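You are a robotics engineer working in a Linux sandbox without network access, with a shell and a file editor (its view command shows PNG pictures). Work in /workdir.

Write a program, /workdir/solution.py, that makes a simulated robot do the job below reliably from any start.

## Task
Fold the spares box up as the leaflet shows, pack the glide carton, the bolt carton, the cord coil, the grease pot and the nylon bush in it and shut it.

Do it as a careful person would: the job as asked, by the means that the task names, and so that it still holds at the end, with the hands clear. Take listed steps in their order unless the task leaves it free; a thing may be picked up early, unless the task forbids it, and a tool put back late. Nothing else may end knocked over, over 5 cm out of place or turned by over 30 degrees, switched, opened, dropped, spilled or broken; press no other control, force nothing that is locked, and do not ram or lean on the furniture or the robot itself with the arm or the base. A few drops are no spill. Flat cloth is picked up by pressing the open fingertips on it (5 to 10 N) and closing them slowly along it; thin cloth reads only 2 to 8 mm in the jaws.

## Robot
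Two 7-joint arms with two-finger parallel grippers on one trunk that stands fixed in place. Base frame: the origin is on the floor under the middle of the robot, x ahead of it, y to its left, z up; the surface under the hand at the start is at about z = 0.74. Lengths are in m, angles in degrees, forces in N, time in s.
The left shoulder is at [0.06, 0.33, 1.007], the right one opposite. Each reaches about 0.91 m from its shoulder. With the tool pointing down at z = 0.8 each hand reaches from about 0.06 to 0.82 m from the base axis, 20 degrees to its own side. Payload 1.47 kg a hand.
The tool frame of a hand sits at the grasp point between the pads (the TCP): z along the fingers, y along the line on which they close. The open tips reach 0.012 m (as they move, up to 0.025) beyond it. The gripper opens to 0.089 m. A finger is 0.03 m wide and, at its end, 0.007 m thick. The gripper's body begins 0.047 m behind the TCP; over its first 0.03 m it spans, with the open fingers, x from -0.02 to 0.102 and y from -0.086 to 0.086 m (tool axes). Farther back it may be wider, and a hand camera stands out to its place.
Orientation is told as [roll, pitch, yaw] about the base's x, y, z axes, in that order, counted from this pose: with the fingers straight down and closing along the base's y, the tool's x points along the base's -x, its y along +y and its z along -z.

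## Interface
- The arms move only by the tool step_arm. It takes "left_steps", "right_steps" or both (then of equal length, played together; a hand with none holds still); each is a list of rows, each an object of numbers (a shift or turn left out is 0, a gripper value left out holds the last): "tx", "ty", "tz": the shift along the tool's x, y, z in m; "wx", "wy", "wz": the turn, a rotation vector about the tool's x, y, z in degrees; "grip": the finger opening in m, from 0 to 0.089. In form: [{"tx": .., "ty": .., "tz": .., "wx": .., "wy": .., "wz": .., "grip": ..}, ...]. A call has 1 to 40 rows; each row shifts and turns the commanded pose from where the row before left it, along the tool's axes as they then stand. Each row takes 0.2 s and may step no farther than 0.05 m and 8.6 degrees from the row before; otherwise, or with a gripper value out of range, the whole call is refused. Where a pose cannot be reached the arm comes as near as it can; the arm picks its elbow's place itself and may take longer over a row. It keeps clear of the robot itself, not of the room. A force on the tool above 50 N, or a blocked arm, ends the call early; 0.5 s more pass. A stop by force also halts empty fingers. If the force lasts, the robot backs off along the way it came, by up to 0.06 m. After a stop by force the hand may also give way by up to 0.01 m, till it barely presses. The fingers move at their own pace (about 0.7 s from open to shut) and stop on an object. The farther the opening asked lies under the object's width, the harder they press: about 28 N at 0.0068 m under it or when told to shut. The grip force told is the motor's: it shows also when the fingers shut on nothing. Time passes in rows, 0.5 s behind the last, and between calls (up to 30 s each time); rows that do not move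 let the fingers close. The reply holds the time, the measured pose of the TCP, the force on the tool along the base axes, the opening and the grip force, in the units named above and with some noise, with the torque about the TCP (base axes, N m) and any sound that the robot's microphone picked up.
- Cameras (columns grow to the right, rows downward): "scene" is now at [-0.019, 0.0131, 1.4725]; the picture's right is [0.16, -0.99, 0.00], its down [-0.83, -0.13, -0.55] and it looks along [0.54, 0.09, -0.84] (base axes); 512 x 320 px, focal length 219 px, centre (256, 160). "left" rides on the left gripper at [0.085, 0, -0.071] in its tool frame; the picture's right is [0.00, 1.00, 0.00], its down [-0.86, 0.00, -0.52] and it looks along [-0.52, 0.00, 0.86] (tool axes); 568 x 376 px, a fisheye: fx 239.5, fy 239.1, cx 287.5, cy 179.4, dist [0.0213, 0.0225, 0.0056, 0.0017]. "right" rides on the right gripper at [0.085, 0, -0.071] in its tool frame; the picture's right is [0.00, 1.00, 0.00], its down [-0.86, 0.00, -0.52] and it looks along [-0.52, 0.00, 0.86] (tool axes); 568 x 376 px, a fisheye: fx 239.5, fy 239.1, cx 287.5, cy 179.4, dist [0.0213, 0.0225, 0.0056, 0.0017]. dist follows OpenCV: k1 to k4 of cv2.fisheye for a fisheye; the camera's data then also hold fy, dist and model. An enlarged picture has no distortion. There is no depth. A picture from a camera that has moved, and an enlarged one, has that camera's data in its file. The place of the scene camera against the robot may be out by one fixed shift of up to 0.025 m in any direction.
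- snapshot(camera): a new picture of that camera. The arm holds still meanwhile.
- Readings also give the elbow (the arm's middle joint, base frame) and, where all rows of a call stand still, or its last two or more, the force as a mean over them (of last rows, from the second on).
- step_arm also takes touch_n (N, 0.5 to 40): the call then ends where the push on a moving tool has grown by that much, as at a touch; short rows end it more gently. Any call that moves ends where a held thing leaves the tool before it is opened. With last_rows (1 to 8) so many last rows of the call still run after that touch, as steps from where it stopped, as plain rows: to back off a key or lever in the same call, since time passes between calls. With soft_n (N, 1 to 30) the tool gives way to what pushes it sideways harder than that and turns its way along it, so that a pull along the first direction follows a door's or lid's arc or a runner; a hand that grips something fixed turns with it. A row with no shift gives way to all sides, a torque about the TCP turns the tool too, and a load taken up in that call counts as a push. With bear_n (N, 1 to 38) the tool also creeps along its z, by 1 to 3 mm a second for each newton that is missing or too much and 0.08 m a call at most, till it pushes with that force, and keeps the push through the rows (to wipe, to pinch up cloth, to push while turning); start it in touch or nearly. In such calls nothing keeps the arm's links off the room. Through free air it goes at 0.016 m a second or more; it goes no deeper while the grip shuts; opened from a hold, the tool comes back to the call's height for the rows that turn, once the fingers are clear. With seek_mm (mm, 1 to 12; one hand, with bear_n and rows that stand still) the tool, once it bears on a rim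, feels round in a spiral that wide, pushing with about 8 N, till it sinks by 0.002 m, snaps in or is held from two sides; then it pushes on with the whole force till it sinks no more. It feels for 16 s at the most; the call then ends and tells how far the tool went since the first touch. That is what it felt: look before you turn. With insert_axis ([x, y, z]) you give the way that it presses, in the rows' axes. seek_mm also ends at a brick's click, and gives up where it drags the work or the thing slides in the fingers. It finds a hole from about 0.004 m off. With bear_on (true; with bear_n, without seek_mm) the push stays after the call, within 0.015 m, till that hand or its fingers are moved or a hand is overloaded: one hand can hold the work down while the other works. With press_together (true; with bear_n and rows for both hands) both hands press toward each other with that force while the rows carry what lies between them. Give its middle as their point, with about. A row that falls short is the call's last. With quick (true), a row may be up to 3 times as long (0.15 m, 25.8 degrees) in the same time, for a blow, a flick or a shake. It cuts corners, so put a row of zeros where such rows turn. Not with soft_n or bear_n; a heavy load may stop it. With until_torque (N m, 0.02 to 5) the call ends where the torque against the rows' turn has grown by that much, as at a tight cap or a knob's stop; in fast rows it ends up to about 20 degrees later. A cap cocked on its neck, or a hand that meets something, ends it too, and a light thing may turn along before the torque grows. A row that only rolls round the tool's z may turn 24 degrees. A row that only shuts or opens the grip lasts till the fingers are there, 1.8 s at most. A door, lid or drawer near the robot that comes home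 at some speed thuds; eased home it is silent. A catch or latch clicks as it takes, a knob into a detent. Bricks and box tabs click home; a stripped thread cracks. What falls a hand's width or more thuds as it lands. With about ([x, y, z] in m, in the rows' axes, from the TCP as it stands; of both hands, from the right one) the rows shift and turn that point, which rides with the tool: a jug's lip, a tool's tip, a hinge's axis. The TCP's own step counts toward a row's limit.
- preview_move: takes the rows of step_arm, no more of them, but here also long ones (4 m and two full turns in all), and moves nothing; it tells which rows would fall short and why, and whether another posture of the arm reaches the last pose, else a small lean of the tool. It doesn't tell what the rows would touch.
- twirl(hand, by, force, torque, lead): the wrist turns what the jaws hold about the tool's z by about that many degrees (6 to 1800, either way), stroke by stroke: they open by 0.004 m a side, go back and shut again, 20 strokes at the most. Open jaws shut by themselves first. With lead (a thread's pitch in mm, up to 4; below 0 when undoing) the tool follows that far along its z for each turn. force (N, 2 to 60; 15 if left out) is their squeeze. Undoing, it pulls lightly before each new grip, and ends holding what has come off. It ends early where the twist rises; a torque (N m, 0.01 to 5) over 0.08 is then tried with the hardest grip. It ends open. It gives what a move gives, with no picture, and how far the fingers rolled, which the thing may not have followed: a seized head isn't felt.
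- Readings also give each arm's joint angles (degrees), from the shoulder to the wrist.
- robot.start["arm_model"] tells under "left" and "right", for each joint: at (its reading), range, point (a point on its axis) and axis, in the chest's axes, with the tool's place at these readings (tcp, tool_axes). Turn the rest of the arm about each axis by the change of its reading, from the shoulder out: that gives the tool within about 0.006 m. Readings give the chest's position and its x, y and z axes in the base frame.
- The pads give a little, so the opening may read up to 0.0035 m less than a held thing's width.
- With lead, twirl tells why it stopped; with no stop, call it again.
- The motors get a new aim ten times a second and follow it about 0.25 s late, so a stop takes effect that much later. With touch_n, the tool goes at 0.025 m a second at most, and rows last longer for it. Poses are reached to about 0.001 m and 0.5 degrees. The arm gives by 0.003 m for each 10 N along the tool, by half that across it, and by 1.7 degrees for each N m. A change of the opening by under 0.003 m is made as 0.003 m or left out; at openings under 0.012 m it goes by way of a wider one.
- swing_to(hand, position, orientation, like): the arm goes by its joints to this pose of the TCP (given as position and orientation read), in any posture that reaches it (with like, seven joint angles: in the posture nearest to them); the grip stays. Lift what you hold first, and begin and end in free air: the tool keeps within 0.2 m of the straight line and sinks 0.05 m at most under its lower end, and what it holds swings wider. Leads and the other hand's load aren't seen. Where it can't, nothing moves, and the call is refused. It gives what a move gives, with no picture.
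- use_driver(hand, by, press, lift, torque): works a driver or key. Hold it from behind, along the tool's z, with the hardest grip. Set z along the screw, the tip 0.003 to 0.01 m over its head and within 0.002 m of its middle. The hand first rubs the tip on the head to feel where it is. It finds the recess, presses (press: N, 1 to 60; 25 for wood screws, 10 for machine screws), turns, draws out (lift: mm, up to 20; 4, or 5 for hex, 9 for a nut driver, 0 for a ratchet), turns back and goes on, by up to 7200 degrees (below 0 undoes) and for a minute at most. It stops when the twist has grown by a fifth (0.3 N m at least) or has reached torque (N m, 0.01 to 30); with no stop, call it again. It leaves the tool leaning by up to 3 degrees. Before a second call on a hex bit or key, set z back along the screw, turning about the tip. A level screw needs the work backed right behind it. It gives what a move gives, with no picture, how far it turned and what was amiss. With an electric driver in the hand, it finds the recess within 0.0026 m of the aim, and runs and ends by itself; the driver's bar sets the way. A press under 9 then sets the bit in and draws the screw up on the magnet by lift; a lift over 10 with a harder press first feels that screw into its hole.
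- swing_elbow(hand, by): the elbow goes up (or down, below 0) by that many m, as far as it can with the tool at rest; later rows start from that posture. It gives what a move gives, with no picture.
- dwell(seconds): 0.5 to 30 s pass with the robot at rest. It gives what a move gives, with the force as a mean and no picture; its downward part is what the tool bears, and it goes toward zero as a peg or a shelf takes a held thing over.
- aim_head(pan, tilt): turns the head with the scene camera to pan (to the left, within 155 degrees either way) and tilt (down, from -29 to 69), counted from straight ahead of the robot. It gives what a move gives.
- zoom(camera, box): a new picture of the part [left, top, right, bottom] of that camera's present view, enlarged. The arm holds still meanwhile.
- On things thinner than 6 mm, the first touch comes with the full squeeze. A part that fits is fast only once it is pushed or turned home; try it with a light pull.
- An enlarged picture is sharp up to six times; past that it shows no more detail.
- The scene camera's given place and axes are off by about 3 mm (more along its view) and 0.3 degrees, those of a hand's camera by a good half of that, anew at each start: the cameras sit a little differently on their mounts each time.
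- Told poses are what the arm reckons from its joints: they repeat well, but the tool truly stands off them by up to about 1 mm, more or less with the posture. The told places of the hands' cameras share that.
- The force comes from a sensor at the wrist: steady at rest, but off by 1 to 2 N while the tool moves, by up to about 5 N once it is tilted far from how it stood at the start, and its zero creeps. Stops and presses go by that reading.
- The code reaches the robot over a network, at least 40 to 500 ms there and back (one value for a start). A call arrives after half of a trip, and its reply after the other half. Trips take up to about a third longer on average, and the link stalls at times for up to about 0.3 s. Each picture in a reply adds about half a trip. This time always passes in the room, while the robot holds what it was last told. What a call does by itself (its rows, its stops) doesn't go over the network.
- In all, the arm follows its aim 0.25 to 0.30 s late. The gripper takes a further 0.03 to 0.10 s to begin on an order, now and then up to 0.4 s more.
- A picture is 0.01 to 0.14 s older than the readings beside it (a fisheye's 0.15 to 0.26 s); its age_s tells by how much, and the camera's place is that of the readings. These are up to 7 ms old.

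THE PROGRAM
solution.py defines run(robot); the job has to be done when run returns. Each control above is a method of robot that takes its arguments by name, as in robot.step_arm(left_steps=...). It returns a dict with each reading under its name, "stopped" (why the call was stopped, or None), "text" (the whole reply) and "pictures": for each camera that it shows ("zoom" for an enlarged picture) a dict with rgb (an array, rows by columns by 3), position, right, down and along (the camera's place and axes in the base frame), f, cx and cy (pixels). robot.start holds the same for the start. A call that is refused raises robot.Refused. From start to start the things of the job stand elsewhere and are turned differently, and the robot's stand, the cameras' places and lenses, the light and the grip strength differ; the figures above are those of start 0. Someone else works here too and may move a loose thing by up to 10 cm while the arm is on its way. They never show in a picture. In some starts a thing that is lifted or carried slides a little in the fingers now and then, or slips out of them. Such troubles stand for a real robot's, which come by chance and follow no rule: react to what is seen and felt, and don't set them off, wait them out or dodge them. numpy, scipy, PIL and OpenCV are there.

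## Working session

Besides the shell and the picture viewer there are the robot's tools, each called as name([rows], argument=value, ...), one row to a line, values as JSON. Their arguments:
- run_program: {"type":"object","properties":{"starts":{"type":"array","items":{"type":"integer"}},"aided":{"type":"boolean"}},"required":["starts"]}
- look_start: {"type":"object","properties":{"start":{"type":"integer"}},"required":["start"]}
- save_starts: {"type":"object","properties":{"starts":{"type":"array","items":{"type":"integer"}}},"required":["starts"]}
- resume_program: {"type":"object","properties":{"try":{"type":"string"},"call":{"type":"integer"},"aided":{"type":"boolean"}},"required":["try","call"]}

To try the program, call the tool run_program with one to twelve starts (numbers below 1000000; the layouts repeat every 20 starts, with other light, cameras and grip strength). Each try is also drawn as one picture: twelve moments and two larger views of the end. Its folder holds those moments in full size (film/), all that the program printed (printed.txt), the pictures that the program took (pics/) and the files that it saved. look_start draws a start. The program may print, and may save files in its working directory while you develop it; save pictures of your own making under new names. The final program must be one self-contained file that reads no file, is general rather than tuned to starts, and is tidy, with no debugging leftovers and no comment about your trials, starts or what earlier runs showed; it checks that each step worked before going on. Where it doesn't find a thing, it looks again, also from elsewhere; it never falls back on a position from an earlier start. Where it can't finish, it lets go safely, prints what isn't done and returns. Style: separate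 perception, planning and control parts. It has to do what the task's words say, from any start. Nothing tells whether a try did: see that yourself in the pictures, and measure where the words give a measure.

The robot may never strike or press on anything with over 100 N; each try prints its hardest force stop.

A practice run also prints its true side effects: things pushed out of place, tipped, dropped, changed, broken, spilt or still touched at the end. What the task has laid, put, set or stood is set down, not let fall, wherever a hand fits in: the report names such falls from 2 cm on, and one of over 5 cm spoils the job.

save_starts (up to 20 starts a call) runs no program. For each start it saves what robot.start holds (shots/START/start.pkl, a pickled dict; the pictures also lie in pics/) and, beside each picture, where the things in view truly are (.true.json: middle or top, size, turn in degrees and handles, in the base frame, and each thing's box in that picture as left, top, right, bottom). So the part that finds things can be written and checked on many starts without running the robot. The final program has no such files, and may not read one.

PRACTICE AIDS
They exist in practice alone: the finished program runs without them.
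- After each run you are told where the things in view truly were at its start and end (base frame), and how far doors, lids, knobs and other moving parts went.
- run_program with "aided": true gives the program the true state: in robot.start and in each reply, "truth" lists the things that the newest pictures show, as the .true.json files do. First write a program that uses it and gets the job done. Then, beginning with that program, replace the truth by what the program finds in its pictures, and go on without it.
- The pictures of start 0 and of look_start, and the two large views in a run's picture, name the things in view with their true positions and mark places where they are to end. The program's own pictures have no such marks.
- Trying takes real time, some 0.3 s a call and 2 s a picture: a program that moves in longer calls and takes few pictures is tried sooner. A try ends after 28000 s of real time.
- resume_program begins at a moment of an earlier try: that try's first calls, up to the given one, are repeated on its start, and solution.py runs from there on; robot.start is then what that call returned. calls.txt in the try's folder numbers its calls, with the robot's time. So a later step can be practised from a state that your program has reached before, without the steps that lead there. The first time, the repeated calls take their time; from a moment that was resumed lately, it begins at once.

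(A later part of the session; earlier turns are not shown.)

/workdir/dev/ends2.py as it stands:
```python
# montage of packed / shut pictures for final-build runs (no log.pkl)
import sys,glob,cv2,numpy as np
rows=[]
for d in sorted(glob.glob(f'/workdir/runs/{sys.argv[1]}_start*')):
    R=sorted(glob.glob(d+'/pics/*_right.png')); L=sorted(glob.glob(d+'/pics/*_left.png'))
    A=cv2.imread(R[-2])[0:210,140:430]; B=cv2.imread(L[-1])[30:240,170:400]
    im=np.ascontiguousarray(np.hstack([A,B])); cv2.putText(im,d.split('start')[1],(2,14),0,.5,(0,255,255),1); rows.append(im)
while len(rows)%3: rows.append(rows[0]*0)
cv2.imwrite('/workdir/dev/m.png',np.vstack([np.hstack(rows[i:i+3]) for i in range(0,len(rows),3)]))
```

View /workdir/dev/m.png

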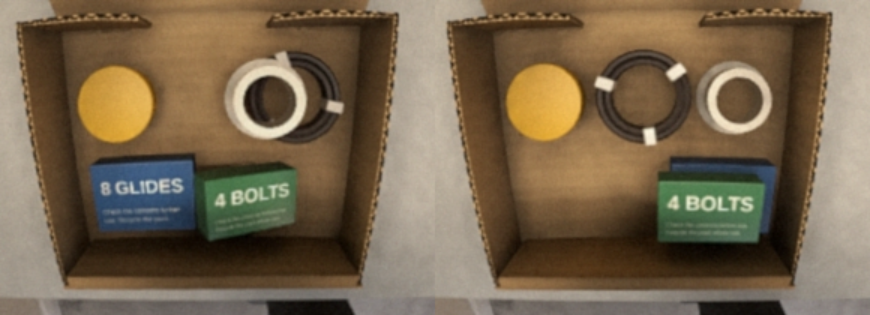

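run_program(starts=[412,413,414,415,416,417,418,419,1000,1009,1027,1044])

```text
start 412: the program ran to its end; ended at 1090 s after 423 calls; force stops 0; side effects: none; picture: runs/067_start412/film.png
truly, at the start (base frame, m): spares box middle [0.454, 0.195, 0.741], turned -91.0 degrees; glide carton middle [0.504, -0.051, 0.759], turned -92.0 degrees; spares box inside top [0.455, 0.195, 0.743], turned -91.0 degrees; bolt carton middle [0.501, -0.144, 0.759], turned -92.0 degrees; cord coil middle [0.588, -0.099, 0.758], turned -92.0 degrees; grease pot middle [0.419, -0.048, 0.759], turned -92.0 degrees; nylon bush middle [0.416, -0.138, 0.759], turned -92.0 degrees; spares board middle [0.503, -0.096, 0.744], turned -92.0 degrees; spares box right side middle [0.452, 0.085, 0.741], turned to 0.0 degrees (shut 90.0, open 0.0); spares box front wall middle [0.355, 0.197, 0.741], turned to -0.0 degrees (shut 90.0, open 0.0); spares box right front ear middle [0.352, 0.086, 0.741], turned to -0.0 degrees (shut 90.0, open 0.0); spares box back wall middle [0.552, 0.194, 0.741], turned to -0.0 degrees (shut 90.0, open 0.0); spares box wall top middle [0.328, 0.197, 0.741], turned to -0.0 degrees (shut 90.0, open 0.0); spares box right back ear middle [0.55, 0.084, 0.741], turned to 0.0 degrees (shut 90.0, open 0.0); spares box inner wall middle [0.301, 0.197, 0.741], turned to -0.0 degrees (shut 90.0, open 0.0); spares box left side middle [0.455, 0.306, 0.741], turned to 0.0 degrees (shut 90.0, open 0.0)
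truly, at the end (base frame, m): spares box middle [0.419, 0.181, 0.741], turned -90.0 degrees; spares box inside top [0.421, 0.181, 0.743], turned -90.0 degrees; spares board middle [0.503, -0.096, 0.744], turned -92.0 degrees; spares box left lid wing middle [0.422, 0.261, 0.773], turned to 95.8 degrees (shut 90.0, open 0.0); spares box right lid wing middle [0.423, 0.1, 0.773], turned to 93.6 degrees (shut 90.0, open 0.0); spares box left side middle [0.419, 0.268, 0.766], turned to 89.2 degrees (shut 90.0, open 0.0); spares box right side middle [0.42, 0.095, 0.766], turned to 91.0 degrees (shut 90.0, open 0.0); spares box lid middle [0.426, 0.181, 0.791], turned to 91.0 degrees (shut 90.0, open 0.0); spares box wall top middle [0.348, 0.18, 0.79], turned to 89.5 degrees (shut 90.0, open 0.0); spares box lid flap middle [0.356, 0.18, 0.773], turned to 88.5 degrees (shut 90.0, open 0.0); spares box inner wall middle [0.352, 0.18, 0.766], turned to 89.6 degrees (shut 90.0, open 0.0); spares box front wall middle [0.345, 0.18, 0.766], turned to 89.4 degrees (shut 90.0, open 0.0); spares box back wall middle [0.494, 0.181, 0.766], turned to 87.8 degrees (shut 90.0, open 0.0); cloth tub middle [0.739, 0.624, 0.78], turned -90.0 degrees
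truly, parts that move: spares box right side turns from 90 (shut) to 0 (open) degrees: 0 at the start, 0 to 130.5 on the way, 91 at the end; spares box front wall turns from 90 (shut) to 0 (open) degrees: -0 at the start, -0 to 91.4 on the way, 89.4 at the end; spares box right front ear turns from 90 (shut) to 0 (open) degrees: -0 at the start, -0 to 159.5 on the way, 89.6 at the end; spares box back wall turns from 90 (shut) to 0 (open) degrees: -0 at the start, -1.1 to 90.7 on the way, 87.8 at the end; spares box wall top turns from 90 (shut) to 0 (open) degrees: -0 at the start, -0 to 97.2 on the way, 89.5 at the end; spares box right back ear turns from 90 (shut) to 0 (open) degrees: 0 at the start, 0 to 169.8 on the way, 94.9 at the end; spares box inner wall turns from 90 (shut) to 0 (open) degrees: -0 at the start, -0 to 107.8 on the way, 89.6 at the end; spares box left side turns from 90 (shut) to 0 (open) degrees: 0 at the start, 0 to 132.4 on the way, 89.2 at the end
The box is folded, packed and shut.

start 413: the program ran to its end; ended at 1049 s after 433 calls; force stops 0; side effects: none; picture: runs/067_start413/film.png
truly, at the start (base frame, m): spares box middle [0.494, 0.221, 0.741], turned -86.0 degrees; glide carton middle [0.5, -0.052, 0.759], turned -93.0 degrees; spares box inside top [0.495, 0.221, 0.743], turned -86.0 degrees; bolt carton middle [0.495, -0.145, 0.759], turned -93.0 degrees; cord coil middle [0.583, -0.101, 0.758], turned -93.0 degrees; grease pot middle [0.415, -0.047, 0.759], turned -93.0 degrees; nylon bush middle [0.41, -0.137, 0.759], turned -93.0 degrees; spares board middle [0.498, -0.097, 0.744], turned -93.0 degrees; spares box front wall middle [0.396, 0.214, 0.741], turned to -0.0 degrees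 (shut 90.0, open 0.0); spares box wall top middle [0.368, 0.213, 0.741], turned to -0.0 degrees (shut 90.0, open 0.0); spares box inner wall middle [0.341, 0.211, 0.741], turned to 0.0 degrees (shut 90.0, open 0.0); spares box left front ear middle [0.387, 0.325, 0.741], turned to -0.0 degrees (shut 90.0, open 0.0); spares box right front ear middle [0.401, 0.104, 0.741], turned to -0.0 degrees (shut 90.0, open 0.0); spares box left side middle [0.487, 0.331, 0.741], turned to 0.0 degrees (shut 90.0, open 0.0); spares box right side middle [0.501, 0.11, 0.741], turned to 0.0 degrees (shut 90.0, open 0.0); spares box back wall middle [0.592, 0.227, 0.741], turned to -0.0 degrees (shut 90.0, open 0.0)
truly, at the end (base frame, m): spares box middle [0.415, 0.185, 0.741], turned -89.0 degrees; spares box inside top [0.417, 0.185, 0.743], turned -89.0 degrees; spares board middle [0.498, -0.097, 0.744], turned -93.0 degrees; spares box left lid wing middle [0.418, 0.266, 0.773], turned to 94.5 degrees (shut 90.0, open 0.0); spares box right lid wing middle [0.42, 0.105, 0.773], turned to 95.4 degrees (shut 90.0, open 0.0); spares box left side middle [0.414, 0.272, 0.766], turned to 89.1 degrees (shut 90.0, open 0.0); spares box right side middle [0.416, 0.099, 0.766], turned to 90.9 degrees (shut 90.0, open 0.0); spares box lid middle [0.422, 0.186, 0.791], turned to 91.1 degrees (shut 90.0, open 0.0); spares box wall top middle [0.344, 0.185, 0.79], turned to 89.2 degrees (shut 90.0, open 0.0); spares box lid flap middle [0.352, 0.185, 0.773], turned to 88.4 degrees (shut 90.0, open 0.0); spares box inner wall middle [0.348, 0.185, 0.766], turned to 90.0 degrees (shut 90.0, open 0.0); spares box back wall middle [0.49, 0.186, 0.766], turned to 87.6 degrees (shut 90.0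, open 0.0); spares box front wall middle [0.341, 0.185, 0.766], turned to 89.4 degrees (shut 90.0, open 0.0); cloth tub middle [0.739, 0.624, 0.78], turned -90.0 degrees
truly, parts that move: spares box front wall turns from 90 (shut) to 0 (open) degrees: -0 at the start, -0 to 91.5 on the way, 89.4 at the end; spares box wall top turns from 90 (shut) to 0 (open) degrees: -0 at the start, -0 to 97.1 on the way, 89.2 at the end; spares box inner wall turns from 90 (shut) to 0 (open) degrees: 0 at the start, 0 to 109.2 on the way, 90 at the end; spares box left front ear turns from 90 (shut) to 0 (open) degrees: -0 at the start, -0 to 160.3 on the way, 89.6 at the end; spares box right front ear turns from 90 (shut) to 0 (open) degrees: -0 at the start, -0 to 161.5 on the way, 89.6 at the end; spares box left side turns from 90 (shut) to 0 (open) degrees: 0 at the start, 0 to 132.8 on the way, 89.1 at the end; spares box right side turns from 90 (shut) to 0 (open) degrees: 0 at the start, 0 to 130.3 on the way, 90.9 at the end; spares box back wall turns from 90 (shut) to 0 (open) degrees: -0 at the start, -1.1 to 90.7 on the way, 87.6 at the end
Trying again: the grease pot is not where it was.
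The box is folded, packed and shut.

start 414: the program ran to its end; ended at 1047 s after 430 calls; force stops 0; side effects: none; picture: runs/067_start414/film.png
truly, at the start (base frame, m): spares box middle [0.507, 0.209, 0.741], turned -71.0 degrees; glide carton middle [0.496, -0.055, 0.759], turned -93.0 degrees; spares box inside top [0.508, 0.21, 0.743], turned -71.0 degrees; bolt carton middle [0.491, -0.148, 0.759], turned -93.0 degrees; cord coil middle [0.579, -0.104, 0.758], turned -93.0 degrees; grease pot middle [0.411, -0.051, 0.759], turned -93.0 degrees; nylon bush middle [0.407, -0.141, 0.759], turned -93.0 degrees; spares board middle [0.494, -0.1, 0.744], turned -93.0 degrees; spares box front wall middle [0.414, 0.178, 0.741], turned to -0.0 degrees (shut 90.0, open 0.0); spares box wall top middle [0.388, 0.169, 0.741], turned to -0.0 degrees (shut 90.0, open 0.0); spares box inner wall middle [0.362, 0.16, 0.741], turned to 0.0 degrees (shut 90.0, open 0.0); spares box right front ear middle [0.448, 0.072, 0.741], turned to -0.0 degrees (shut 90.0, open 0.0); spares box right side middle [0.543, 0.105, 0.741], turned to 0.0 degrees (shut 90.0, open 0.0); spares box left front ear middle [0.376, 0.281, 0.741], turned to -0.0 degrees (shut 90.0, open 0.0); spares box left side middle [0.471, 0.314, 0.741], turned to 0.0 degrees (shut 90.0, open 0.0); spares box back wall middle [0.599, 0.241, 0.741], turned to -0.0 degrees (shut 90.0, open 0.0)
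truly, at the end (base frame, m): spares box inside top [0.417, 0.182, 0.743], turned -90.0 degrees; spares board middle [0.494, -0.1, 0.744], turned -93.0 degrees; spares box right lid wing middle [0.42, 0.101, 0.773], turned to 94.1 degrees (shut 90.0, open 0.0); spares box left lid wing middle [0.419, 0.262, 0.773], turned to 95.8 degrees (shut 90.0, open 0.0); spares box left side middle [0.415, 0.268, 0.766], turned to 89.1 degrees (shut 90.0, open 0.0); spares box right side middle [0.416, 0.096, 0.766], turned to 91.0 degrees (shut 90.0, open 0.0); spares box right back ear middle [0.486, 0.123, 0.765], turned to 91.7 degrees (shut 90.0, open 0.0); spares box lid middle [0.423, 0.182, 0.791], turned to 91.4 degrees (shut 90.0, open 0.0); spares box wall top middle [0.345, 0.181, 0.79], turned to 89.1 degrees (shut 90.0, open 0.0); spares box lid flap middle [0.353, 0.181, 0.773], turned to 88.1 degrees (shut 90.0, open 0.0); spares box inner wall middle [0.348, 0.181, 0.766], turned to 90.1 degrees (shut 90.0, open 0.0); spares box back wall middle [0.491, 0.182, 0.766], turned to 87.4 degrees (shut 90.0, open 0.0); spares box front wall middle [0.341, 0.181, 0.766], turned to 89.4 degrees (shut 90.0, open 0.0); cloth tub middle [0.739, 0.624, 0.78], turned -90.0 degrees
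truly, parts that move: spares box front wall turns from 90 (shut) to 0 (open) degrees: -0 at the start, -0 to 91.5 on the way, 89.4 at the end; spares box wall top turns from 90 (shut) to 0 (open) degrees: -0 at the start, -0 to 96.6 on the way, 89.1 at the end; spares box inner wall turns from 90 (shut) to 0 (open) degrees: 0 at the start, 0 to 109.9 on the way, 90.1 at the end; spares box right front ear turns from 90 (shut) to 0 (open) degrees: -0 at the start, -0 to 166 on the way, 89.6 at the end; spares box right side turns from 90 (shut) to 0 (open) degrees: 0 at the start, 0 to 131.2 on the way, 91 at the end; spares box left front ear turns from 90 (shut) to 0 (open) degrees: -0 at the start, -0 to 160 on the way, 89.6 at the end; spares box left side turns from 90 (shut) to 0 (open) degrees: 0 at the start, 0 to 131.4 on the way, 89.1 at the end; spares box back wall turns from 90 (shut) to 0 (open) degrees: -0 at the start, -1.1 to 90.6 on the way, 87.4 at the end
The box is folded, packed and shut.

start 415: the program ran to its end; ended at 1153 s after 426 calls; force stops 0; side effects: none; picture: runs/067_start415/film.png
truly, at the start (base frame, m): spares box middle [0.471, 0.158, 0.741], turned -88.0 degrees; glide carton middle [0.485, -0.05, 0.759], turned -82.0 degrees; spares box inside top [0.472, 0.158, 0.743], turned -88.0 degrees; bolt carton middle [0.498, -0.142, 0.759], turned -82.0 degrees; cord coil middle [0.576, -0.083, 0.758], turned -82.0 degrees; grease pot middle [0.401, -0.061, 0.759], turned -82.0 degrees; nylon bush middle [0.413, -0.15, 0.759], turned -82.0 degrees; spares board middle [0.491, -0.094, 0.744], turned -82.0 degrees; spares box front wall middle [0.372, 0.155, 0.741], turned to -0.0 degrees (shut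 90.0, open 0.0); spares box wall top middle [0.345, 0.155, 0.741], turned to -0.0 degrees (shut 90.0, open 0.0); spares box right side middle [0.474, 0.048, 0.741], turned to 0.0 degrees (shut 90.0, open 0.0); spares box right front ear middle [0.374, 0.045, 0.741], turned to -0.0 degrees (shut 90.0, open 0.0); spares box inner wall middle [0.318, 0.154, 0.741], turned to -0.0 degrees (shut 90.0, open 0.0); spares box back wall middle [0.569, 0.161, 0.741], turned to -0.0 degrees (shut 90.0, open 0.0); spares box left side middle [0.468, 0.269, 0.741], turned to 0.0 degrees (shut 90.0, open 0.0); spares box left front ear middle [0.368, 0.266, 0.741], turned to -0.0 degrees (shut 90.0, open 0.0)
truly, at the end (base frame, m): spares box middle [0.415, 0.182, 0.741], turned -89.0 degrees; spares board middle [0.491, -0.094, 0.744], turned -82.0 degrees; spares box right lid wing middle [0.42, 0.101, 0.774], turned to 94.9 degrees (shut 90.0, open 0.0); spares box left lid wing middle [0.418, 0.262, 0.774], turned to 95.0 degrees (shut 90.0, open 0.0); spares box right side middle [0.416, 0.096, 0.766], turned to 91.0 degrees (shut 90.0, open 0.0); spares box left side middle [0.415, 0.268, 0.766], turned to 89.1 degrees (shut 90.0, open 0.0); spares box lid middle [0.422, 0.182, 0.792], turned to 90.7 degrees (shut 90.0, open 0.0); spares box wall top middle [0.344, 0.181, 0.79], turned to 89.2 degrees (shut 90.0, open 0.0); spares box lid flap middle [0.353, 0.181, 0.774], turned to 88.7 degrees (shut 90.0, open 0.0); spares box inner wall middle [0.348, 0.181, 0.766], turned to 90.0 degrees (shut 90.0, open 0.0); spares box front wall middle [0.341, 0.181, 0.766], turned to 89.4 degrees (shut 90.0, open 0.0); spares box back wall middle [0.491, 0.182, 0.766], turned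 to 87.6 degrees (shut 90.0, open 0.0); cloth tub middle [0.739, 0.624, 0.78], turned -90.0 degrees
truly, parts that move: spares box front wall turns from 90 (shut) to 0 (open) degrees: -0 at the start, -0.1 to 91.4 on the way, 89.4 at the end; spares box wall top turns from 90 (shut) to 0 (open) degrees: -0 at the start, -0 to 97.2 on the way, 89.2 at the end; spares box right side turns from 90 (shut) to 0 (open) degrees: 0 at the start, 0 to 130.6 on the way, 91 at the end; spares box right front ear turns from 90 (shut) to 0 (open) degrees: -0 at the start, -0 to 159.8 on the way, 89.6 at the end; spares box inner wall turns from 90 (shut) to 0 (open) degrees: -0 at the start, -0 to 108.1 on the way, 90 at the end; spares box back wall turns from 90 (shut) to 0 (open) degrees: -0 at the start, -1.1 to 90.7 on the way, 87.6 at the end; spares box left side turns from 90 (shut) to 0 (open) degrees: 0 at the start, 0 to 132 on the way, 89.1 at the end; spares box left front ear turns from 90 (shut) to 0 (open) degrees: -0 at the start, -0 to 162.6 on the way, 89.6 at the end
The box is folded, packed and shut.

start 416: the program ran to its end; ended at 1049 s after 425 calls; force stops 0; side effects: none; picture: runs/067_start416/film.png
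truly, at the start (base frame, m): spares box middle [0.512, 0.21, 0.741], turned -101.0 degrees; glide carton middle [0.492, -0.056, 0.759], turned -91.0 degrees; spares box inside top [0.514, 0.21, 0.743], turned -101.0 degrees; bolt carton middle [0.49, -0.149, 0.759], turned -91.0 degrees; cord coil middle [0.576, -0.103, 0.758], turned -91.0 degrees; grease pot middle [0.407, -0.054, 0.759], turned -91.0 degrees; nylon bush middle [0.405, -0.144, 0.759], turned -91.0 degrees; spares box front wall middle [0.416, 0.23, 0.741], turned to -0.0 degrees (shut 90.0, open 0.0); spares box right front ear middle [0.392, 0.121, 0.741], turned to -0.0 degrees (shut 90.0, open 0.0); spares board middle [0.491, -0.101, 0.744], turned -91.0 degrees; spares box wall top middle [0.389, 0.235, 0.741], turned to -0.0 degrees (shut 90.0, open 0.0); spares box right side middle [0.49, 0.102, 0.741], turned to 0.0 degrees (shut 90.0, open 0.0); spares box inner wall middle [0.362, 0.24, 0.741], turned to 0.0 degrees (shut 90.0, open 0.0); spares box left front ear middle [0.436, 0.338, 0.741], turned to -0.0 degrees (shut 90.0, open 0.0); spares box back wall middle [0.608, 0.191, 0.741], turned to -0.0 degrees (shut 90.0, open 0.0); spares box left side middle [0.534, 0.319, 0.741], turned to 0.0 degrees (shut 90.0, open 0.0)
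truly, at the end (base frame, m): spares box middle [0.415, 0.18, 0.741], turned -89.0 degrees; spares box inside top [0.417, 0.18, 0.743], turned -89.0 degrees; spares board middle [0.491, -0.101, 0.744], turned -91.0 degrees; spares box right lid wing middle [0.419, 0.099, 0.774], turned to 93.0 degrees (shut 90.0, open 0.0); spares box left lid wing middle [0.417, 0.261, 0.774], turned to 94.4 degrees (shut 90.0, open 0.0); spares box left side middle [0.414, 0.267, 0.766], turned to 89.1 degrees (shut 90.0, open 0.0); spares box right side middle [0.416, 0.094, 0.766], turned to 90.8 degrees (shut 90.0, open 0.0); spares box lid middle [0.422, 0.18, 0.792], turned to 90.6 degrees (shut 90.0, open 0.0); spares box wall top middle [0.344, 0.179, 0.79], turned to 89.0 degrees (shut 90.0, open 0.0); spares box lid flap middle [0.352, 0.179, 0.774], turned to 88.7 degrees (shut 90.0, open 0.0); spares box inner wall middle [0.348, 0.179, 0.766], turned to 90.1 degrees (shut 90.0, open 0.0); spares box front wall middle [0.341, 0.179, 0.766], turned to 89.4 degrees (shut 90.0, open 0.0); spares box back wall middle [0.49, 0.181, 0.766], turned to 87.5 degrees (shut 90.0, open 0.0); cloth tub middle [0.739, 0.624, 0.78], turned -90.0 degrees
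truly, parts that move: spares box front wall turns from 90 (shut) to 0 (open) degrees: -0 at the start, -0.4 to 91.4 on the way, 89.4 at the end; spares box right front ear turns from 90 (shut) to 0 (open) degrees: -0 at the start, -0 to 159.8 on the way, 89.6 at the end; spares box wall top turns from 90 (shut) to 0 (open) degrees: -0 at the start, -0 to 98.2 on the way, 89 at the end; spares box right side turns from 90 (shut) to 0 (open) degrees: 0 at the start, 0 to 129.1 on the way, 90.8 at the end; spares box inner wall turns from 90 (shut) to 0 (open) degrees: 0 at the start, 0 to 109.5 on the way, 90.1 at the end; spares box left front ear turns from 90 (shut) to 0 (open) degrees: -0 at the start, -0 to 158.8 on the way, 89.6 at the end; spares box back wall turns from 90 (shut) to 0 (open) degrees: -0 at the start, -1 to 90.7 on the way, 87.5 at the end; spares box left side turns from 90 (shut) to 0 (open) degrees: 0 at the start, 0 to 133.6 on the way, 89.1 at the end
The box is folded, packed and shut.

start 417: the program ran to its end; ended at 1205 s after 428 calls; force stops 0; side effects: none; picture: runs/067_start417/film.png
truly, at the start (base frame, m): spares box middle [0.509, 0.202, 0.741], turned -88.0 degrees; glide carton middle [0.472, -0.052, 0.759], turned -92.0 degrees; spares box inside top [0.511, 0.202, 0.743], turned -88.0 degrees; bolt carton middle [0.468, -0.145, 0.759], turned -92.0 degrees; cord coil middle [0.555, -0.1, 0.758], turned -92.0 degrees; grease pot middle [0.387, -0.049, 0.759], turned -92.0 degrees; nylon bush middle [0.383, -0.139, 0.759], turned -92.0 degrees; spares box left back ear middle [0.602, 0.316, 0.741], turned to 0.0 degrees (shut 90.0, open 0.0); spares box left side middle [0.505, 0.313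, 0.741], turned to 0.0 degrees (shut 90.0, open 0.0); spares box back wall middle [0.607, 0.206, 0.741], turned to -0.0 degrees (shut 90.0, open 0.0); spares box left lid wing middle [0.699, 0.309, 0.741], turned to 0.0 degrees (shut 90.0, open 0.0); spares box left front ear middle [0.405, 0.309, 0.741], turned to -0.0 degrees (shut 90.0, open 0.0); spares board middle [0.47, -0.097, 0.744], turned -92.0 degrees; spares box lid middle [0.7, 0.209, 0.741], turned to 0.0 degrees (shut 90.0, open 0.0); spares box front wall middle [0.411, 0.198, 0.741], turned to -0.0 degrees (shut 90.0, open 0.0); spares box wall top middle [0.383, 0.197, 0.741], turned to -0.0 degrees (shut 90.0, open 0.0)
truly, at the end (base frame, m): spares box middle [0.418, 0.184, 0.741], turned -89.0 degrees; spares board middle [0.47, -0.097, 0.744], turned -92.0 degrees; spares box left lid wing middle [0.421, 0.265, 0.774], turned to 93.4 degrees (shut 90.0, open 0.0); spares box right lid wing middle [0.422, 0.104, 0.774], turned to 95.5 degrees (shut 90.0, open 0.0); spares box left side middle [0.417, 0.271, 0.766], turned to 89.1 degrees (shut 90.0, open 0.0); spares box right side middle [0.419, 0.098, 0.766], turned to 90.7 degrees (shut 90.0, open 0.0); spares box lid middle [0.425, 0.184, 0.792], turned to 90.6 degrees (shut 90.0, open 0.0); spares box wall top middle [0.347, 0.183, 0.79], turned to 89.1 degrees (shut 90.0, open 0.0); spares box lid flap middle [0.355, 0.183, 0.775], turned to 88.7 degrees (shut 90.0, open 0.0); spares box inner wall middle [0.351, 0.183, 0.766], turned to 90.0 degrees (shut 90.0, open 0.0); spares box front wall middle [0.344, 0.183, 0.766], turned to 89.4 degrees (shut 90.0, open 0.0); spares box back wall middle [0.493, 0.185, 0.766], turned to 87.5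 degrees (shut 90.0, open 0.0); cloth tub middle [0.739, 0.624, 0.78], turned -90.0 degrees
truly, parts that move: spares box left back ear turns from 90 (shut) to 0 (open) degrees: 0 at the start, 0 to 162.9 on the way, 91.6 at the end; spares box left side turns from 90 (shut) to 0 (open) degrees: 0 at the start, 0 to 131.1 on the way, 89.1 at the end; spares box back wall turns from 90 (shut) to 0 (open) degrees: -0 at the start, -1.1 to 90.7 on the way, 87.5 at the end; spares box left lid wing turns from 90 (shut) to 0 (open) degrees: 0 at the start, 0 to 156.5 on the way, 93.4 at the end; spares box left front ear turns from 90 (shut) to 0 (open) degrees: -0 at the start, -0 to 157.8 on the way, 89.6 at the end; spares box lid turns from 90 (shut) to 0 (open) degrees: 0 at the start, -0.2 to 90.6 on the way, 90.6 at the end; spares box front wall turns from 90 (shut) to 0 (open) degrees: -0 at the start, -0.9 to 91.4 on the way, 89.4 at the end; spares box wall top turns from 90 (shut) to 0 (open) degrees: -0 at the start, -0 to 97.3 on the way, 89.1 at the end
The box is folded, packed and shut.

start 418: the program ran to its end; ended at 1086 s after 442 calls; force stops 0; side effects: none; picture: runs/067_start418/film.png
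truly, at the start (base frame, m): spares box middle [0.559, 0.185, 0.741], turned -64.0 degrees; glide carton middle [0.474, -0.049, 0.759], turned -82.0 degrees; spares box inside top [0.56, 0.185, 0.743], turned -64.0 degrees; bolt carton middle [0.486, -0.141, 0.759], turned -82.0 degrees; cord coil middle [0.564, -0.082, 0.758], turned -82.0 degrees; grease pot middle [0.389, -0.06, 0.759], turned -82.0 degrees; nylon bush middle [0.401, -0.149, 0.759], turned -82.0 degrees; spares box wall top middle [0.446, 0.129, 0.741], turned to -0.0 degrees (shut 90.0, open 0.0); spares box front wall middle [0.471, 0.141, 0.741], turned to -0.0 degrees (shut 90.0, open 0.0); spares box inner wall middle [0.422, 0.117, 0.741], turned to 0.0 degrees (shut 90.0, open 0.0); spares box left front ear middle [0.42, 0.239, 0.741], turned to -0.0 degrees (shut 90.0, open 0.0); spares box right front ear middle [0.518, 0.041, 0.741], turned to -0.0 degrees (shut 90.0, open 0.0); spares board middle [0.48, -0.094, 0.744], turned -82.0 degrees; spares box left side middle [0.51, 0.284, 0.741], turned to 0.0 degrees (shut 90.0, open 0.0); spares box right side middle [0.608, 0.085, 0.741], turned to 0.0 degrees (shut 90.0, open 0.0); spares box back wall middle [0.647, 0.228, 0.741], turned to -0.0 degrees (shut 90.0, open 0.0)
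truly, at the end (base frame, m): spares box middle [0.419, 0.184, 0.741], turned -89.0 degrees; spares box inside top [0.421, 0.184, 0.743], turned -89.0 degrees; spares board middle [0.48, -0.094, 0.744], turned -82.0 degrees; spares box left lid wing middle [0.422, 0.264, 0.773], turned to 95.7 degrees (shut 90.0, open 0.0); spares box left side middle [0.418, 0.271, 0.766], turned to 89.2 degrees (shut 90.0, open 0.0); spares box right lid wing middle [0.424, 0.103, 0.773], turned to 94.1 degrees (shut 90.0, open 0.0); spares box right side middle [0.42, 0.098, 0.766], turned to 90.7 degrees (shut 90.0, open 0.0); spares box lid middle [0.426, 0.184, 0.791], turned to 91.1 degrees (shut 90.0, open 0.0); spares box wall top middle [0.348, 0.183, 0.79], turned to 89.1 degrees (shut 90.0, open 0.0); spares box lid flap middle [0.356, 0.183, 0.773], turned to 88.4 degrees (shut 90.0, open 0.0); spares box inner wall middle [0.352, 0.183, 0.766], turned to 90.1 degrees (shut 90.0, open 0.0); spares box back wall middle [0.494, 0.185, 0.766], turned to 87.6 degrees (shut 90.0, open 0.0); spares box front wall middle [0.345, 0.183, 0.766], turned to 89.4 degrees (shut 90.0, open 0.0); cloth tub middle [0.739, 0.624, 0.78], turned -90.0 degrees
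truly, parts that move: spares box wall top turns from 90 (shut) to 0 (open) degrees: -0 at the start, -0 to 97.3 on the way, 89.1 at the end; spares box front wall turns from 90 (shut) to 0 (open) degrees: -0 at the start, -0 to 91.4 on the way, 89.4 at the end; spares box inner wall turns from 90 (shut) to 0 (open) degrees: 0 at the start, 0 to 107.5 on the way, 90.1 at the end; spares box left front ear turns from 90 (shut) to 0 (open) degrees: -0 at the start, -0 to 161 on the way, 89.6 at the end; spares box right front ear turns from 90 (shut) to 0 (open) degrees: -0 at the start, -0 to 158.9 on the way, 89.6 at the end; spares box left side turns from 90 (shut) to 0 (open) degrees: 0 at the start, 0 to 131.6 on the way, 89.2 at the end; spares box right side turns from 90 (shut) to 0 (open) degrees: 0 at the start, 0 to 129.6 on the way, 90.7 at the end; spares box back wall turns from 90 (shut) to 0 (open) degrees: -0 at the start, -1.1 to 90.7 on the way, 87.6 at the end
The box is folded, packed and shut.

start 419: the program ran to its end; ended at 1126 s after 426 calls; force stops 0; side effects: none; picture: runs/067_start419/film.png
truly, at the start (base frame, m): spares box middle [0.485, 0.186, 0.741], turned -108.0 degrees; glide carton middle [0.472, -0.052, 0.759], turned -89.0 degrees; spares box inside top [0.486, 0.185, 0.743], turned -108.0 degrees; bolt carton middle [0.473, -0.145, 0.759], turned -89.0 degrees; cord coil middle [0.557, -0.095, 0.758], turned -89.0 degrees; grease pot middle [0.387, -0.054, 0.759], turned -89.0 degrees; nylon bush middle [0.388, -0.144, 0.759], turned -89.0 degrees; spares board middle [0.472, -0.097, 0.744], turned -89.0 degrees; spares box right side middle [0.45, 0.081, 0.741], turned to 0.0 degrees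 (shut 90.0, open 0.0); spares box front wall middle [0.391, 0.216, 0.741], turned to -0.0 degrees (shut 90.0, open 0.0); spares box right front ear middle [0.355, 0.112, 0.741], turned to -0.0 degrees (shut 90.0, open 0.0); spares box wall top middle [0.365, 0.225, 0.741], turned to -0.0 degrees (shut 90.0, open 0.0); spares box inner wall middle [0.34, 0.233, 0.741], turned to 0.0 degrees (shut 90.0, open 0.0); spares box right back ear middle [0.543, 0.05, 0.741], turned to 0.0 degrees (shut 90.0, open 0.0); spares box back wall middle [0.578, 0.155, 0.741], turned to -0.0 degrees (shut 90.0, open 0.0); spares box left side middle [0.519, 0.291, 0.741], turned to 0.0 degrees (shut 90.0, open 0.0)
truly, at the end (base frame, m): spares box middle [0.418, 0.18, 0.741], turned -90.0 degrees; spares box inside top [0.42, 0.18, 0.743], turned -90.0 degrees; spares board middle [0.472, -0.097, 0.744], turned -89.0 degrees; spares box right lid wing middle [0.422, 0.1, 0.772], turned to 95.0 degrees (shut 90.0, open 0.0); spares box left lid wing middle [0.421, 0.261, 0.772], turned to 95.0 degrees (shut 90.0, open 0.0); spares box left side middle [0.418, 0.267, 0.766], turned to 89.2 degrees (shut 90.0, open 0.0); spares box right side middle [0.419, 0.094, 0.766], turned to 90.9 degrees (shut 90.0, open 0.0); spares box lid middle [0.425, 0.18, 0.79], turned to 91.7 degrees (shut 90.0, open 0.0); spares box wall top middle [0.347, 0.18, 0.79], turned to 89.4 degrees (shut 90.0, open 0.0); spares box lid flap middle [0.355, 0.18, 0.772], turned to 87.9 degrees (shut 90.0, open 0.0); spares box inner wall middle [0.351, 0.18, 0.766], turned to 89.8 degrees (shut 90.0, open 0.0); spares box front wall middle [0.344, 0.18, 0.766], turned to 89.4 degrees (shut 90.0, open 0.0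); spares box back wall middle [0.493, 0.181, 0.766], turned to 87.6 degrees (shut 90.0, open 0.0); yellow duster middle [0.628, 0.628, 0.765], its own corners [[0.732, 0.667, 0.745], [0.68, 0.583, 0.769], [0.573, 0.566, 0.779], [0.573, 0.695, 0.801]], 21% lying open; cloth tub middle [0.739, 0.624, 0.78], turned -90.0 degrees
truly, parts that move: spares box right side turns from 90 (shut) to 0 (open) degrees: 0 at the start, 0 to 130.6 on the way, 90.9 at the end; spares box front wall turns from 90 (shut) to 0 (open) degrees: -0 at the start, -0.1 to 91.4 on the way, 89.4 at the end; spares box right front ear turns from 90 (shut) to 0 (open) degrees: -0 at the start, -0 to 162.8 on the way, 89.6 at the end; spares box wall top turns from 90 (shut) to 0 (open) degrees: -0 at the start, -0 to 97.6 on the way, 89.4 at the end; spares box inner wall turns from 90 (shut) to 0 (open) degrees: 0 at the start, 0 to 108.4 on the way, 89.8 at the end; spares box right back ear turns from 90 (shut) to 0 (open) degrees: 0 at the start, 0 to 164.6 on the way, 92.5 at the end; spares box back wall turns from 90 (shut) to 0 (open) degrees: -0 at the start, -1.1 to 90.7 on the way, 87.6 at the end; spares box left side turns from 90 (shut) to 0 (open) degrees: 0 at the start, 0 to 133.2 on the way, 89.2 at the end
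The box is folded, packed and shut.

start 1000: the program ran to its end; ended at 1181 s after 465 calls; force stops 0; side effects: none; picture: runs/067_start1000/film.png
truly, at the start (base frame, m): spares box middle [0.467, 0.154, 0.741], turned -64.0 degrees; glide carton middle [0.457, -0.06, 0.759], turned -84.0 degrees; spares box inside top [0.468, 0.154, 0.743], turned -64.0 degrees; bolt carton middle [0.467, -0.152, 0.759], turned -84.0 degrees; cord coil middle [0.546, -0.095, 0.758], turned -84.0 degrees; grease pot middle [0.373, -0.069, 0.759], turned -84.0 degrees; nylon bush middle [0.382, -0.158, 0.759], turned -84.0 degrees; spares box front wall middle [0.379, 0.11, 0.741], turned to -0.0 degrees (shut 90.0, open 0.0); spares box wall top middle [0.354, 0.098, 0.741], turned to -0.0 degrees (shut 90.0, open 0.0); spares box left side middle [0.417, 0.253, 0.741], turned to 0.0 degrees (shut 90.0, open 0.0); spares box right side middle [0.516, 0.054, 0.741], turned to 0.0 degrees (shut 90.0, open 0.0); spares box inner wall middle [0.33, 0.086, 0.741], turned to -0.0 degrees (shut 90.0, open 0.0); spares box back wall middle [0.555, 0.197, 0.741], turned to -0.0 degrees (shut 90.0, open 0.0); spares box left front ear middle [0.328, 0.208, 0.741], turned to -0.0 degrees (shut 90.0, open 0.0); spares box right front ear middle [0.426, 0.01, 0.741], turned to -0.0 degrees (shut 90.0, open 0.0); spares box left back ear middle [0.505, 0.296, 0.741], turned to 0.0 degrees (shut 90.0, open 0.0)
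truly, at the end (base frame, m): spares box middle [0.419, 0.182, 0.741], turned -89.0 degrees; spares box inside top [0.421, 0.182, 0.743], turned -89.0 degrees; spares board middle [0.462, -0.104, 0.744], turned -84.0 degrees; spares box left lid wing middle [0.421, 0.262, 0.773], turned to 96.2 degrees (shut 90.0, open 0.0); spares box right lid wing middle [0.424, 0.102, 0.773], turned to 96.5 degrees (shut 90.0, open 0.0); spares box left side middle [0.418, 0.268, 0.766], turned to 89.1 degrees (shut 90.0, open 0.0); spares box right side middle [0.421, 0.096, 0.766], turned to 91.0 degrees (shut 90.0, open 0.0); spares box lid middle [0.426, 0.182, 0.791], turned to 91.0 degrees (shut 90.0, open 0.0); spares box wall top middle [0.348, 0.18, 0.79], turned to 89.2 degrees (shut 90.0, open 0.0); spares box lid flap middle [0.356, 0.18, 0.773], turned to 88.4 degrees (shut 90.0, open 0.0); spares box inner wall middle [0.352, 0.18, 0.766], turned to 90.0 degrees (shut 90.0, open 0.0); spares box front wall middle [0.345, 0.18, 0.766], turned to 89.4 degrees (shut 90.0, open 0.0); spares box back wall middle [0.494, 0.183, 0.766], turned to 87.6 degrees (shut 90.0, open 0.0); cloth tub middle [0.739, 0.624, 0.78], turned -90.0 degrees
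truly, parts that move: spares box front wall turns from 90 (shut) to 0 (open) degrees: -0 at the start, -0 to 91.4 on the way, 89.4 at the end; spares box wall top turns from 90 (shut) to 0 (open) degrees: -0 at the start, -0 to 96.5 on the way, 89.2 at the end; spares box left side turns from 90 (shut) to 0 (open) degrees: 0 at the start, 0 to 130.8 on the way, 89.1 at the end; spares box right side turns from 90 (shut) to 0 (open) degrees: 0 at the start, 0 to 129.9 on the way, 91 at the end; spares box inner wall turns from 90 (shut) to 0 (open) degrees: -0 at the start, -0 to 109.8 on the way, 90 at the end; spares box back wall turns from 90 (shut) to 0 (open) degrees: -0 at the start, -1.1 to 90.7 on the way, 87.6 at the end; spares box left front ear turns from 90 (shut) to 0 (open) degrees: -0 at the start, -0 to 159.4 on the way, 89.6 at the end; spares box right front ear turns from 90 (shut) to 0 (open) degrees: -0 at the start, -0 to 158.1 on the way, 89.6 at the end
Trying again: the double wall is not shut between the fingers.
The box is folded, packed and shut.

start 1009: the program ran to its end; ended at 1041 s after 429 calls; force stops 0; side effects: none; picture: runs/067_start1009/film.png
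truly, at the start (base frame, m): spares box middle [0.469, 0.214, 0.741], turned -57.0 degrees; glide carton middle [0.481, -0.049, 0.759], turned -90.0 degrees; spares box inside top [0.471, 0.215, 0.743], turned -57.0 degrees; bolt carton middle [0.481, -0.142, 0.759], turned -90.0 degrees; cord coil middle [0.566, -0.094, 0.758], turned -90.0 degrees; grease pot middle [0.396, -0.048, 0.759], turned -90.0 degrees; nylon bush middle [0.396, -0.138, 0.759], turned -90.0 degrees; spares box front wall middle [0.387, 0.16, 0.741], turned to -0.0 degrees (shut 90.0, open 0.0); spares box wall top middle [0.364, 0.145, 0.741], turned to -0.0 degrees (shut 90.0, open 0.0); spares box inner wall middle [0.341, 0.131, 0.741], turned to 0.0 degrees (shut 90.0, open 0.0); spares board middle [0.481, -0.094, 0.744], turned -90.0 degrees; spares box right front ear middle [0.446, 0.067, 0.741], turned to -0.0 degrees (shut 90.0, open 0.0); spares box left front ear middle [0.325, 0.252, 0.741], turned to -0.0 degrees (shut 90.0, open 0.0); spares box right side middle [0.529, 0.121, 0.741], turned to 0.0 degrees (shut 90.0, open 0.0); spares box left side middle [0.409, 0.307, 0.741], turned to 0.0 degrees (shut 90.0, open 0.0); spares box back wall middle [0.552, 0.267, 0.741], turned to -0.0 degrees (shut 90.0, open 0.0)
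truly, at the end (base frame, m): spares box middle [0.417, 0.181, 0.741], turned -89.0 degrees; spares box inside top [0.419, 0.181, 0.743], turned -89.0 degrees; spares board middle [0.481, -0.094, 0.744], turned -90.0 degrees; spares box left lid wing middle [0.42, 0.261, 0.773], turned to 95.4 degrees (shut 90.0, open 0.0); spares box right lid wing middle [0.422, 0.1, 0.773], turned to 94.4 degrees (shut 90.0, open 0.0); spares box left side middle [0.417, 0.267, 0.766], turned to 89.2 degrees (shut 90.0, open 0.0); spares box right side middle [0.418, 0.094, 0.766], turned to 91.0 degrees (shut 90.0, open 0.0); spares box lid middle [0.424, 0.181, 0.791], turned to 90.7 degrees (shut 90.0, open 0.0); spares box wall top middle [0.346, 0.18, 0.79], turned to 89.3 degrees (shut 90.0, open 0.0); spares box lid flap middle [0.355, 0.18, 0.774], turned to 88.7 degrees (shut 90.0, open 0.0); spares box inner wall middle [0.35, 0.18, 0.766], turned to 89.9 degrees (shut 90.0, open 0.0); spares box back wall middle [0.492, 0.181, 0.766], turned to 87.7 degrees (shut 90.0, open 0.0); spares box front wall middle [0.343, 0.18, 0.766], turned to 89.4 degrees (shut 90.0, open 0.0); cloth tub middle [0.739, 0.624, 0.78], turned -90.0 degrees
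truly, parts that move: spares box front wall turns from 90 (shut) to 0 (open) degrees: -0 at the start, -0 to 91.4 on the way, 89.4 at the end; spares box wall top turns from 90 (shut) to 0 (open) degrees: -0 at the start, -0 to 97.5 on the way, 89.3 at the end; spares box inner wall turns from 90 (shut) to 0 (open) degrees: 0 at the start, 0 to 108.2 on the way, 89.9 at the end; spares box right front ear turns from 90 (shut) to 0 (open) degrees: -0 at the start, -0 to 159.2 on the way, 89.6 at the end; spares box left front ear turns from 90 (shut) to 0 (open) degrees: -0 at the start, -0 to 163.9 on the way, 89.6 at the end; spares box right side turns from 90 (shut) to 0 (open) degrees: 0 at the start, 0 to 129.3 on the way, 91 at the end; spares box left side turns from 90 (shut) to 0 (open) degrees: 0 at the start, 0 to 132.8 on the way, 89.2 at the end; spares box back wall turns from 90 (shut) to 0 (open) degrees: -0 at the start, -1.1 to 90.8 on the way, 87.7 at the end
The box is folded, packed and shut.

start 1027: the program ran to its end; ended at 1037 s after 426 calls; force stops 0; side effects: none; picture: runs/067_start1027/film.png
truly, at the start (base frame, m): spares box middle [0.565, 0.206, 0.741], turned -107.0 degrees; glide carton middle [0.462, -0.057, 0.759], turned -83.0 degrees; spares box inside top [0.567, 0.205, 0.743], turned -107.0 degrees; bolt carton middle [0.474, -0.149, 0.759], turned -83.0 degrees; cord coil middle [0.552, -0.091, 0.758], turned -83.0 degrees; grease pot middle [0.378, -0.068, 0.759], turned -83.0 degrees; nylon bush middle [0.389, -0.157, 0.759], turned -83.0 degrees; spares box wall top middle [0.445, 0.243, 0.741], turned to -0.0 degrees (shut 90.0, open 0.0); spares box inner wall middle [0.419,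 0.251, 0.741], turned to 0.0 degrees (shut 90.0, open 0.0); spares box front wall middle [0.471, 0.235, 0.741], turned to -0.0 degrees (shut 90.0, open 0.0); spares box right front ear middle [0.437, 0.13, 0.741], turned to -0.0 degrees (shut 90.0, open 0.0); spares board middle [0.468, -0.102, 0.744], turned -83.0 degrees; spares box right side middle [0.532, 0.1, 0.741], turned to 0.0 degrees (shut 90.0, open 0.0); spares box left front ear middle [0.503, 0.341, 0.741], turned to -0.0 degrees (shut 90.0, open 0.0); spares box left side middle [0.598, 0.311, 0.741], turned to 0.0 degrees (shut 90.0, open 0.0); spares box right back ear middle [0.625, 0.071, 0.741], turned to 0.0 degrees (shut 90.0, open 0.0)
truly, at the end (base frame, m): spares box middle [0.417, 0.184, 0.741], turned -90.0 degrees; spares box inside top [0.419, 0.184, 0.743], turned -90.0 degrees; spares board middle [0.468, -0.102, 0.744], turned -83.0 degrees; spares box right lid wing middle [0.421, 0.103, 0.773], turned to 93.6 degrees (shut 90.0, open 0.0); spares box left lid wing middle [0.421, 0.265, 0.773], turned to 94.8 degrees (shut 90.0, open 0.0); spares box right side middle [0.417, 0.098, 0.766], turned to 91.0 degrees (shut 90.0, open 0.0); spares box left side middle [0.417, 0.271, 0.766], turned to 89.1 degrees (shut 90.0, open 0.0); spares box lid middle [0.424, 0.184, 0.791], turned to 91.5 degrees (shut 90.0, open 0.0); spares box wall top middle [0.346, 0.184, 0.79], turned to 88.9 degrees (shut 90.0, open 0.0); spares box lid flap middle [0.354, 0.184, 0.772], turned to 88.0 degrees (shut 90.0, open 0.0); spares box inner wall middle [0.35, 0.184, 0.766], turned to 90.2 degrees (shut 90.0, open 0.0); spares box front wall middle [0.343, 0.184, 0.766], turned to 89.4 degrees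 (shut 90.0, open 0.0); spares box back wall middle [0.492, 0.184, 0.766], turned to 87.5 degrees (shut 90.0, open 0.0); cloth tub middle [0.739, 0.624, 0.78], turned -90.0 degrees
truly, parts that move: spares box wall top turns from 90 (shut) to 0 (open) degrees: -0 at the start, -0 to 97.2 on the way, 88.9 at the end; spares box inner wall turns from 90 (shut) to 0 (open) degrees: 0 at the start, 0 to 108.5 on the way, 90.2 at the end; spares box front wall turns from 90 (shut) to 0 (open) degrees: -0 at the start, -0 to 91.4 on the way, 89.4 at the end; spares box right front ear turns from 90 (shut) to 0 (open) degrees: -0 at the start, -0 to 157.2 on the way, 89.6 at the end; spares box right side turns from 90 (shut) to 0 (open) degrees: 0 at the start, 0 to 132.7 on the way, 91 at the end; spares box left front ear turns from 90 (shut) to 0 (open) degrees: -0 at the start, -0 to 159.7 on the way, 89.6 at the end; spares box left side turns from 90 (shut) to 0 (open) degrees: 0 at the start, 0 to 131.8 on the way, 89.1 at the end; spares box right back ear turns from 90 (shut) to 0 (open) degrees: 0 at the start, 0 to 163 on the way, 92.1 at the end
The box is folded, packed and shut.

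start 1044: the program ran to its end; ended at 1142 s after 423 calls; force stops 0; side effects: none; picture: runs/067_start1044/film.png
truly, at the start (base frame, m): spares box middle [0.482, 0.2, 0.741], turned -108.0 degrees; glide carton middle [0.485, -0.057, 0.759], turned -86.0 degrees; spares box inside top [0.483, 0.199, 0.743], turned -108.0 degrees; bolt carton middle [0.492, -0.15, 0.759], turned -86.0 degrees; cord coil middle [0.573, -0.096, 0.758], turned -86.0 degrees; grease pot middle [0.401, -0.063, 0.759], turned -86.0 degrees; nylon bush middle [0.407, -0.153, 0.759], turned -86.0 degrees; spares board middle [0.489, -0.102, 0.744], turned -86.0 degrees; spares box right side middle [0.448, 0.095, 0.741], turned to 0.0 degrees (shut 90.0, open 0.0); spares box front wall middle [0.388, 0.23, 0.741], turned to -0.0 degrees (shut 90.0, open 0.0); spares box right front ear middle [0.353, 0.125, 0.741], turned to -0.0 degrees (shut 90.0, open 0.0); spares box wall top middle [0.362, 0.238, 0.741], turned to -0.0 degrees (shut 90.0, open 0.0); spares box inner wall middle [0.336, 0.246, 0.741], turned to 0.0 degrees (shut 90.0, open 0.0); spares box right back ear middle [0.541, 0.065, 0.741], turned to 0.0 degrees (shut 90.0, open 0.0); spares box back wall middle [0.575, 0.17, 0.741], turned to -0.0 degrees (shut 90.0, open 0.0); spares box left side middle [0.515, 0.305, 0.741], turned to 0.0 degrees (shut 90.0, open 0.0)
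truly, at the end (base frame, m): spares box middle [0.417, 0.179, 0.741], turned -89.0 degrees; spares box inside top [0.418, 0.179, 0.743], turned -89.0 degrees; spares board middle [0.489, -0.102, 0.744], turned -86.0 degrees; spares box right lid wing middle [0.421, 0.099, 0.774], turned to 94.6 degrees (shut 90.0, open 0.0); spares box left lid wing middle [0.419, 0.26, 0.774], turned to 95.7 degrees (shut 90.0, open 0.0); spares box left side middle [0.415, 0.266, 0.766], turned to 89.2 degrees (shut 90.0, open 0.0); spares box right side middle [0.418, 0.093, 0.766], turned to 90.8 degrees (shut 90.0, open 0.0); spares box right back ear middle [0.487, 0.121, 0.765], turned to 91.7 degrees (shut 90.0, open 0.0); spares box lid middle [0.424, 0.179, 0.792], turned to 90.7 degrees (shut 90.0, open 0.0); spares box wall top middle [0.345, 0.178, 0.79], turned to 89.1 degrees (shut 90.0, open 0.0); spares box lid flap middle [0.354, 0.178, 0.774], turned to 88.6 degrees (shut 90.0, open 0.0); spares box inner wall middle [0.349, 0.178, 0.766], turned to 90.0 degrees (shut 90.0, open 0.0); spares box front wall middle [0.342, 0.178, 0.766], turned to 89.4 degrees (shut 90.0, open 0.0); spares box back wall middle [0.492, 0.18, 0.766], turned to 87.4 degrees (shut 90.0, open 0.0); cloth tub middle [0.739, 0.624, 0.78], turned -90.0 degrees
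truly, parts that move: spares box right side turns from 90 (shut) to 0 (open) degrees: 0 at the start, 0 to 128.3 on the way, 90.8 at the end; spares box front wall turns from 90 (shut) to 0 (open) degrees: -0 at the start, -0 to 91.5 on the way, 89.4 at the end; spares box right front ear turns from 90 (shut) to 0 (open) degrees: -0 at the start, -0 to 161.8 on the way, 89.6 at the end; spares box wall top turns from 90 (shut) to 0 (open) degrees: -0 at the start, -0 to 97.3 on the way, 89.1 at the end; spares box inner wall turns from 90 (shut) to 0 (open) degrees: 0 at the start, 0 to 108.1 on the way, 90 at the end; spares box right back ear turns from 90 (shut) to 0 (open) degrees: 0 at the start, 0 to 163.9 on the way, 91.7 at the end; spares box back wall turns from 90 (shut) to 0 (open) degrees: -0 at the start, -1.1 to 90.6 on the way, 87.4 at the end; spares box left side turns from 90 (shut) to 0 (open) degrees: 0 at the start, 0 to 132.5 on the way, 89.2 at the end
The box is folded, packed and shut.
```

```bash
cd /workdir && cp solution.py dev/solution_067.py && cp -r src dev/src_067; python3 dev/ends2.py 067; sed -n 135,180p runs/067_start1000/calls.txt | tr '\n' ';'
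```

```text
135 382.0 s step_arm;136 384.2 s step_arm;137 387.3 s step_arm;138 391.2 s step_arm;139 391.4 s snapshot;140 396.5 s step_arm;141 398.5 s swing_to;142 401.0 s step_arm;143 405.3 s step_arm;144 406.7 s step_arm;145 408.8 s step_arm;146 412.7 s step_arm;147 413.1 s snapshot;148 416.1 s step_arm;149 418.3 s step_arm;150 420.4 s step_arm;151 422.6 s step_arm;152 431.3 s step_arm;153 432.2 s step_arm;154 434.4 s step_arm;155 440.7 s step_arm;156 445.0 s step_arm;157 450.4 s step_arm;158 452.1 s step_arm;159 454.8 s step_arm;160 457.3 s step_arm;161 459.9 s step_arm;162 462.4 s step_arm;163 465.0 s step_arm;164 467.5 s step_arm;165 470.2 s step_arm;166 472.6 s step_arm;167 474.4 s step_arm;168 477.3 s step_arm;169 478.9 s step_arm;170 483.4 s step_arm;171 486.9 s step_arm;172 488.7 s swing_to;173 488.8 s snapshot;174 494.9 s step_arm;175 498.8 s step_arm;176 500.3 s step_arm;177 502.3 s step_arm;178 504.2 s step_arm;179 505.5 s step_arm;180 509.8 s step_arm;
```

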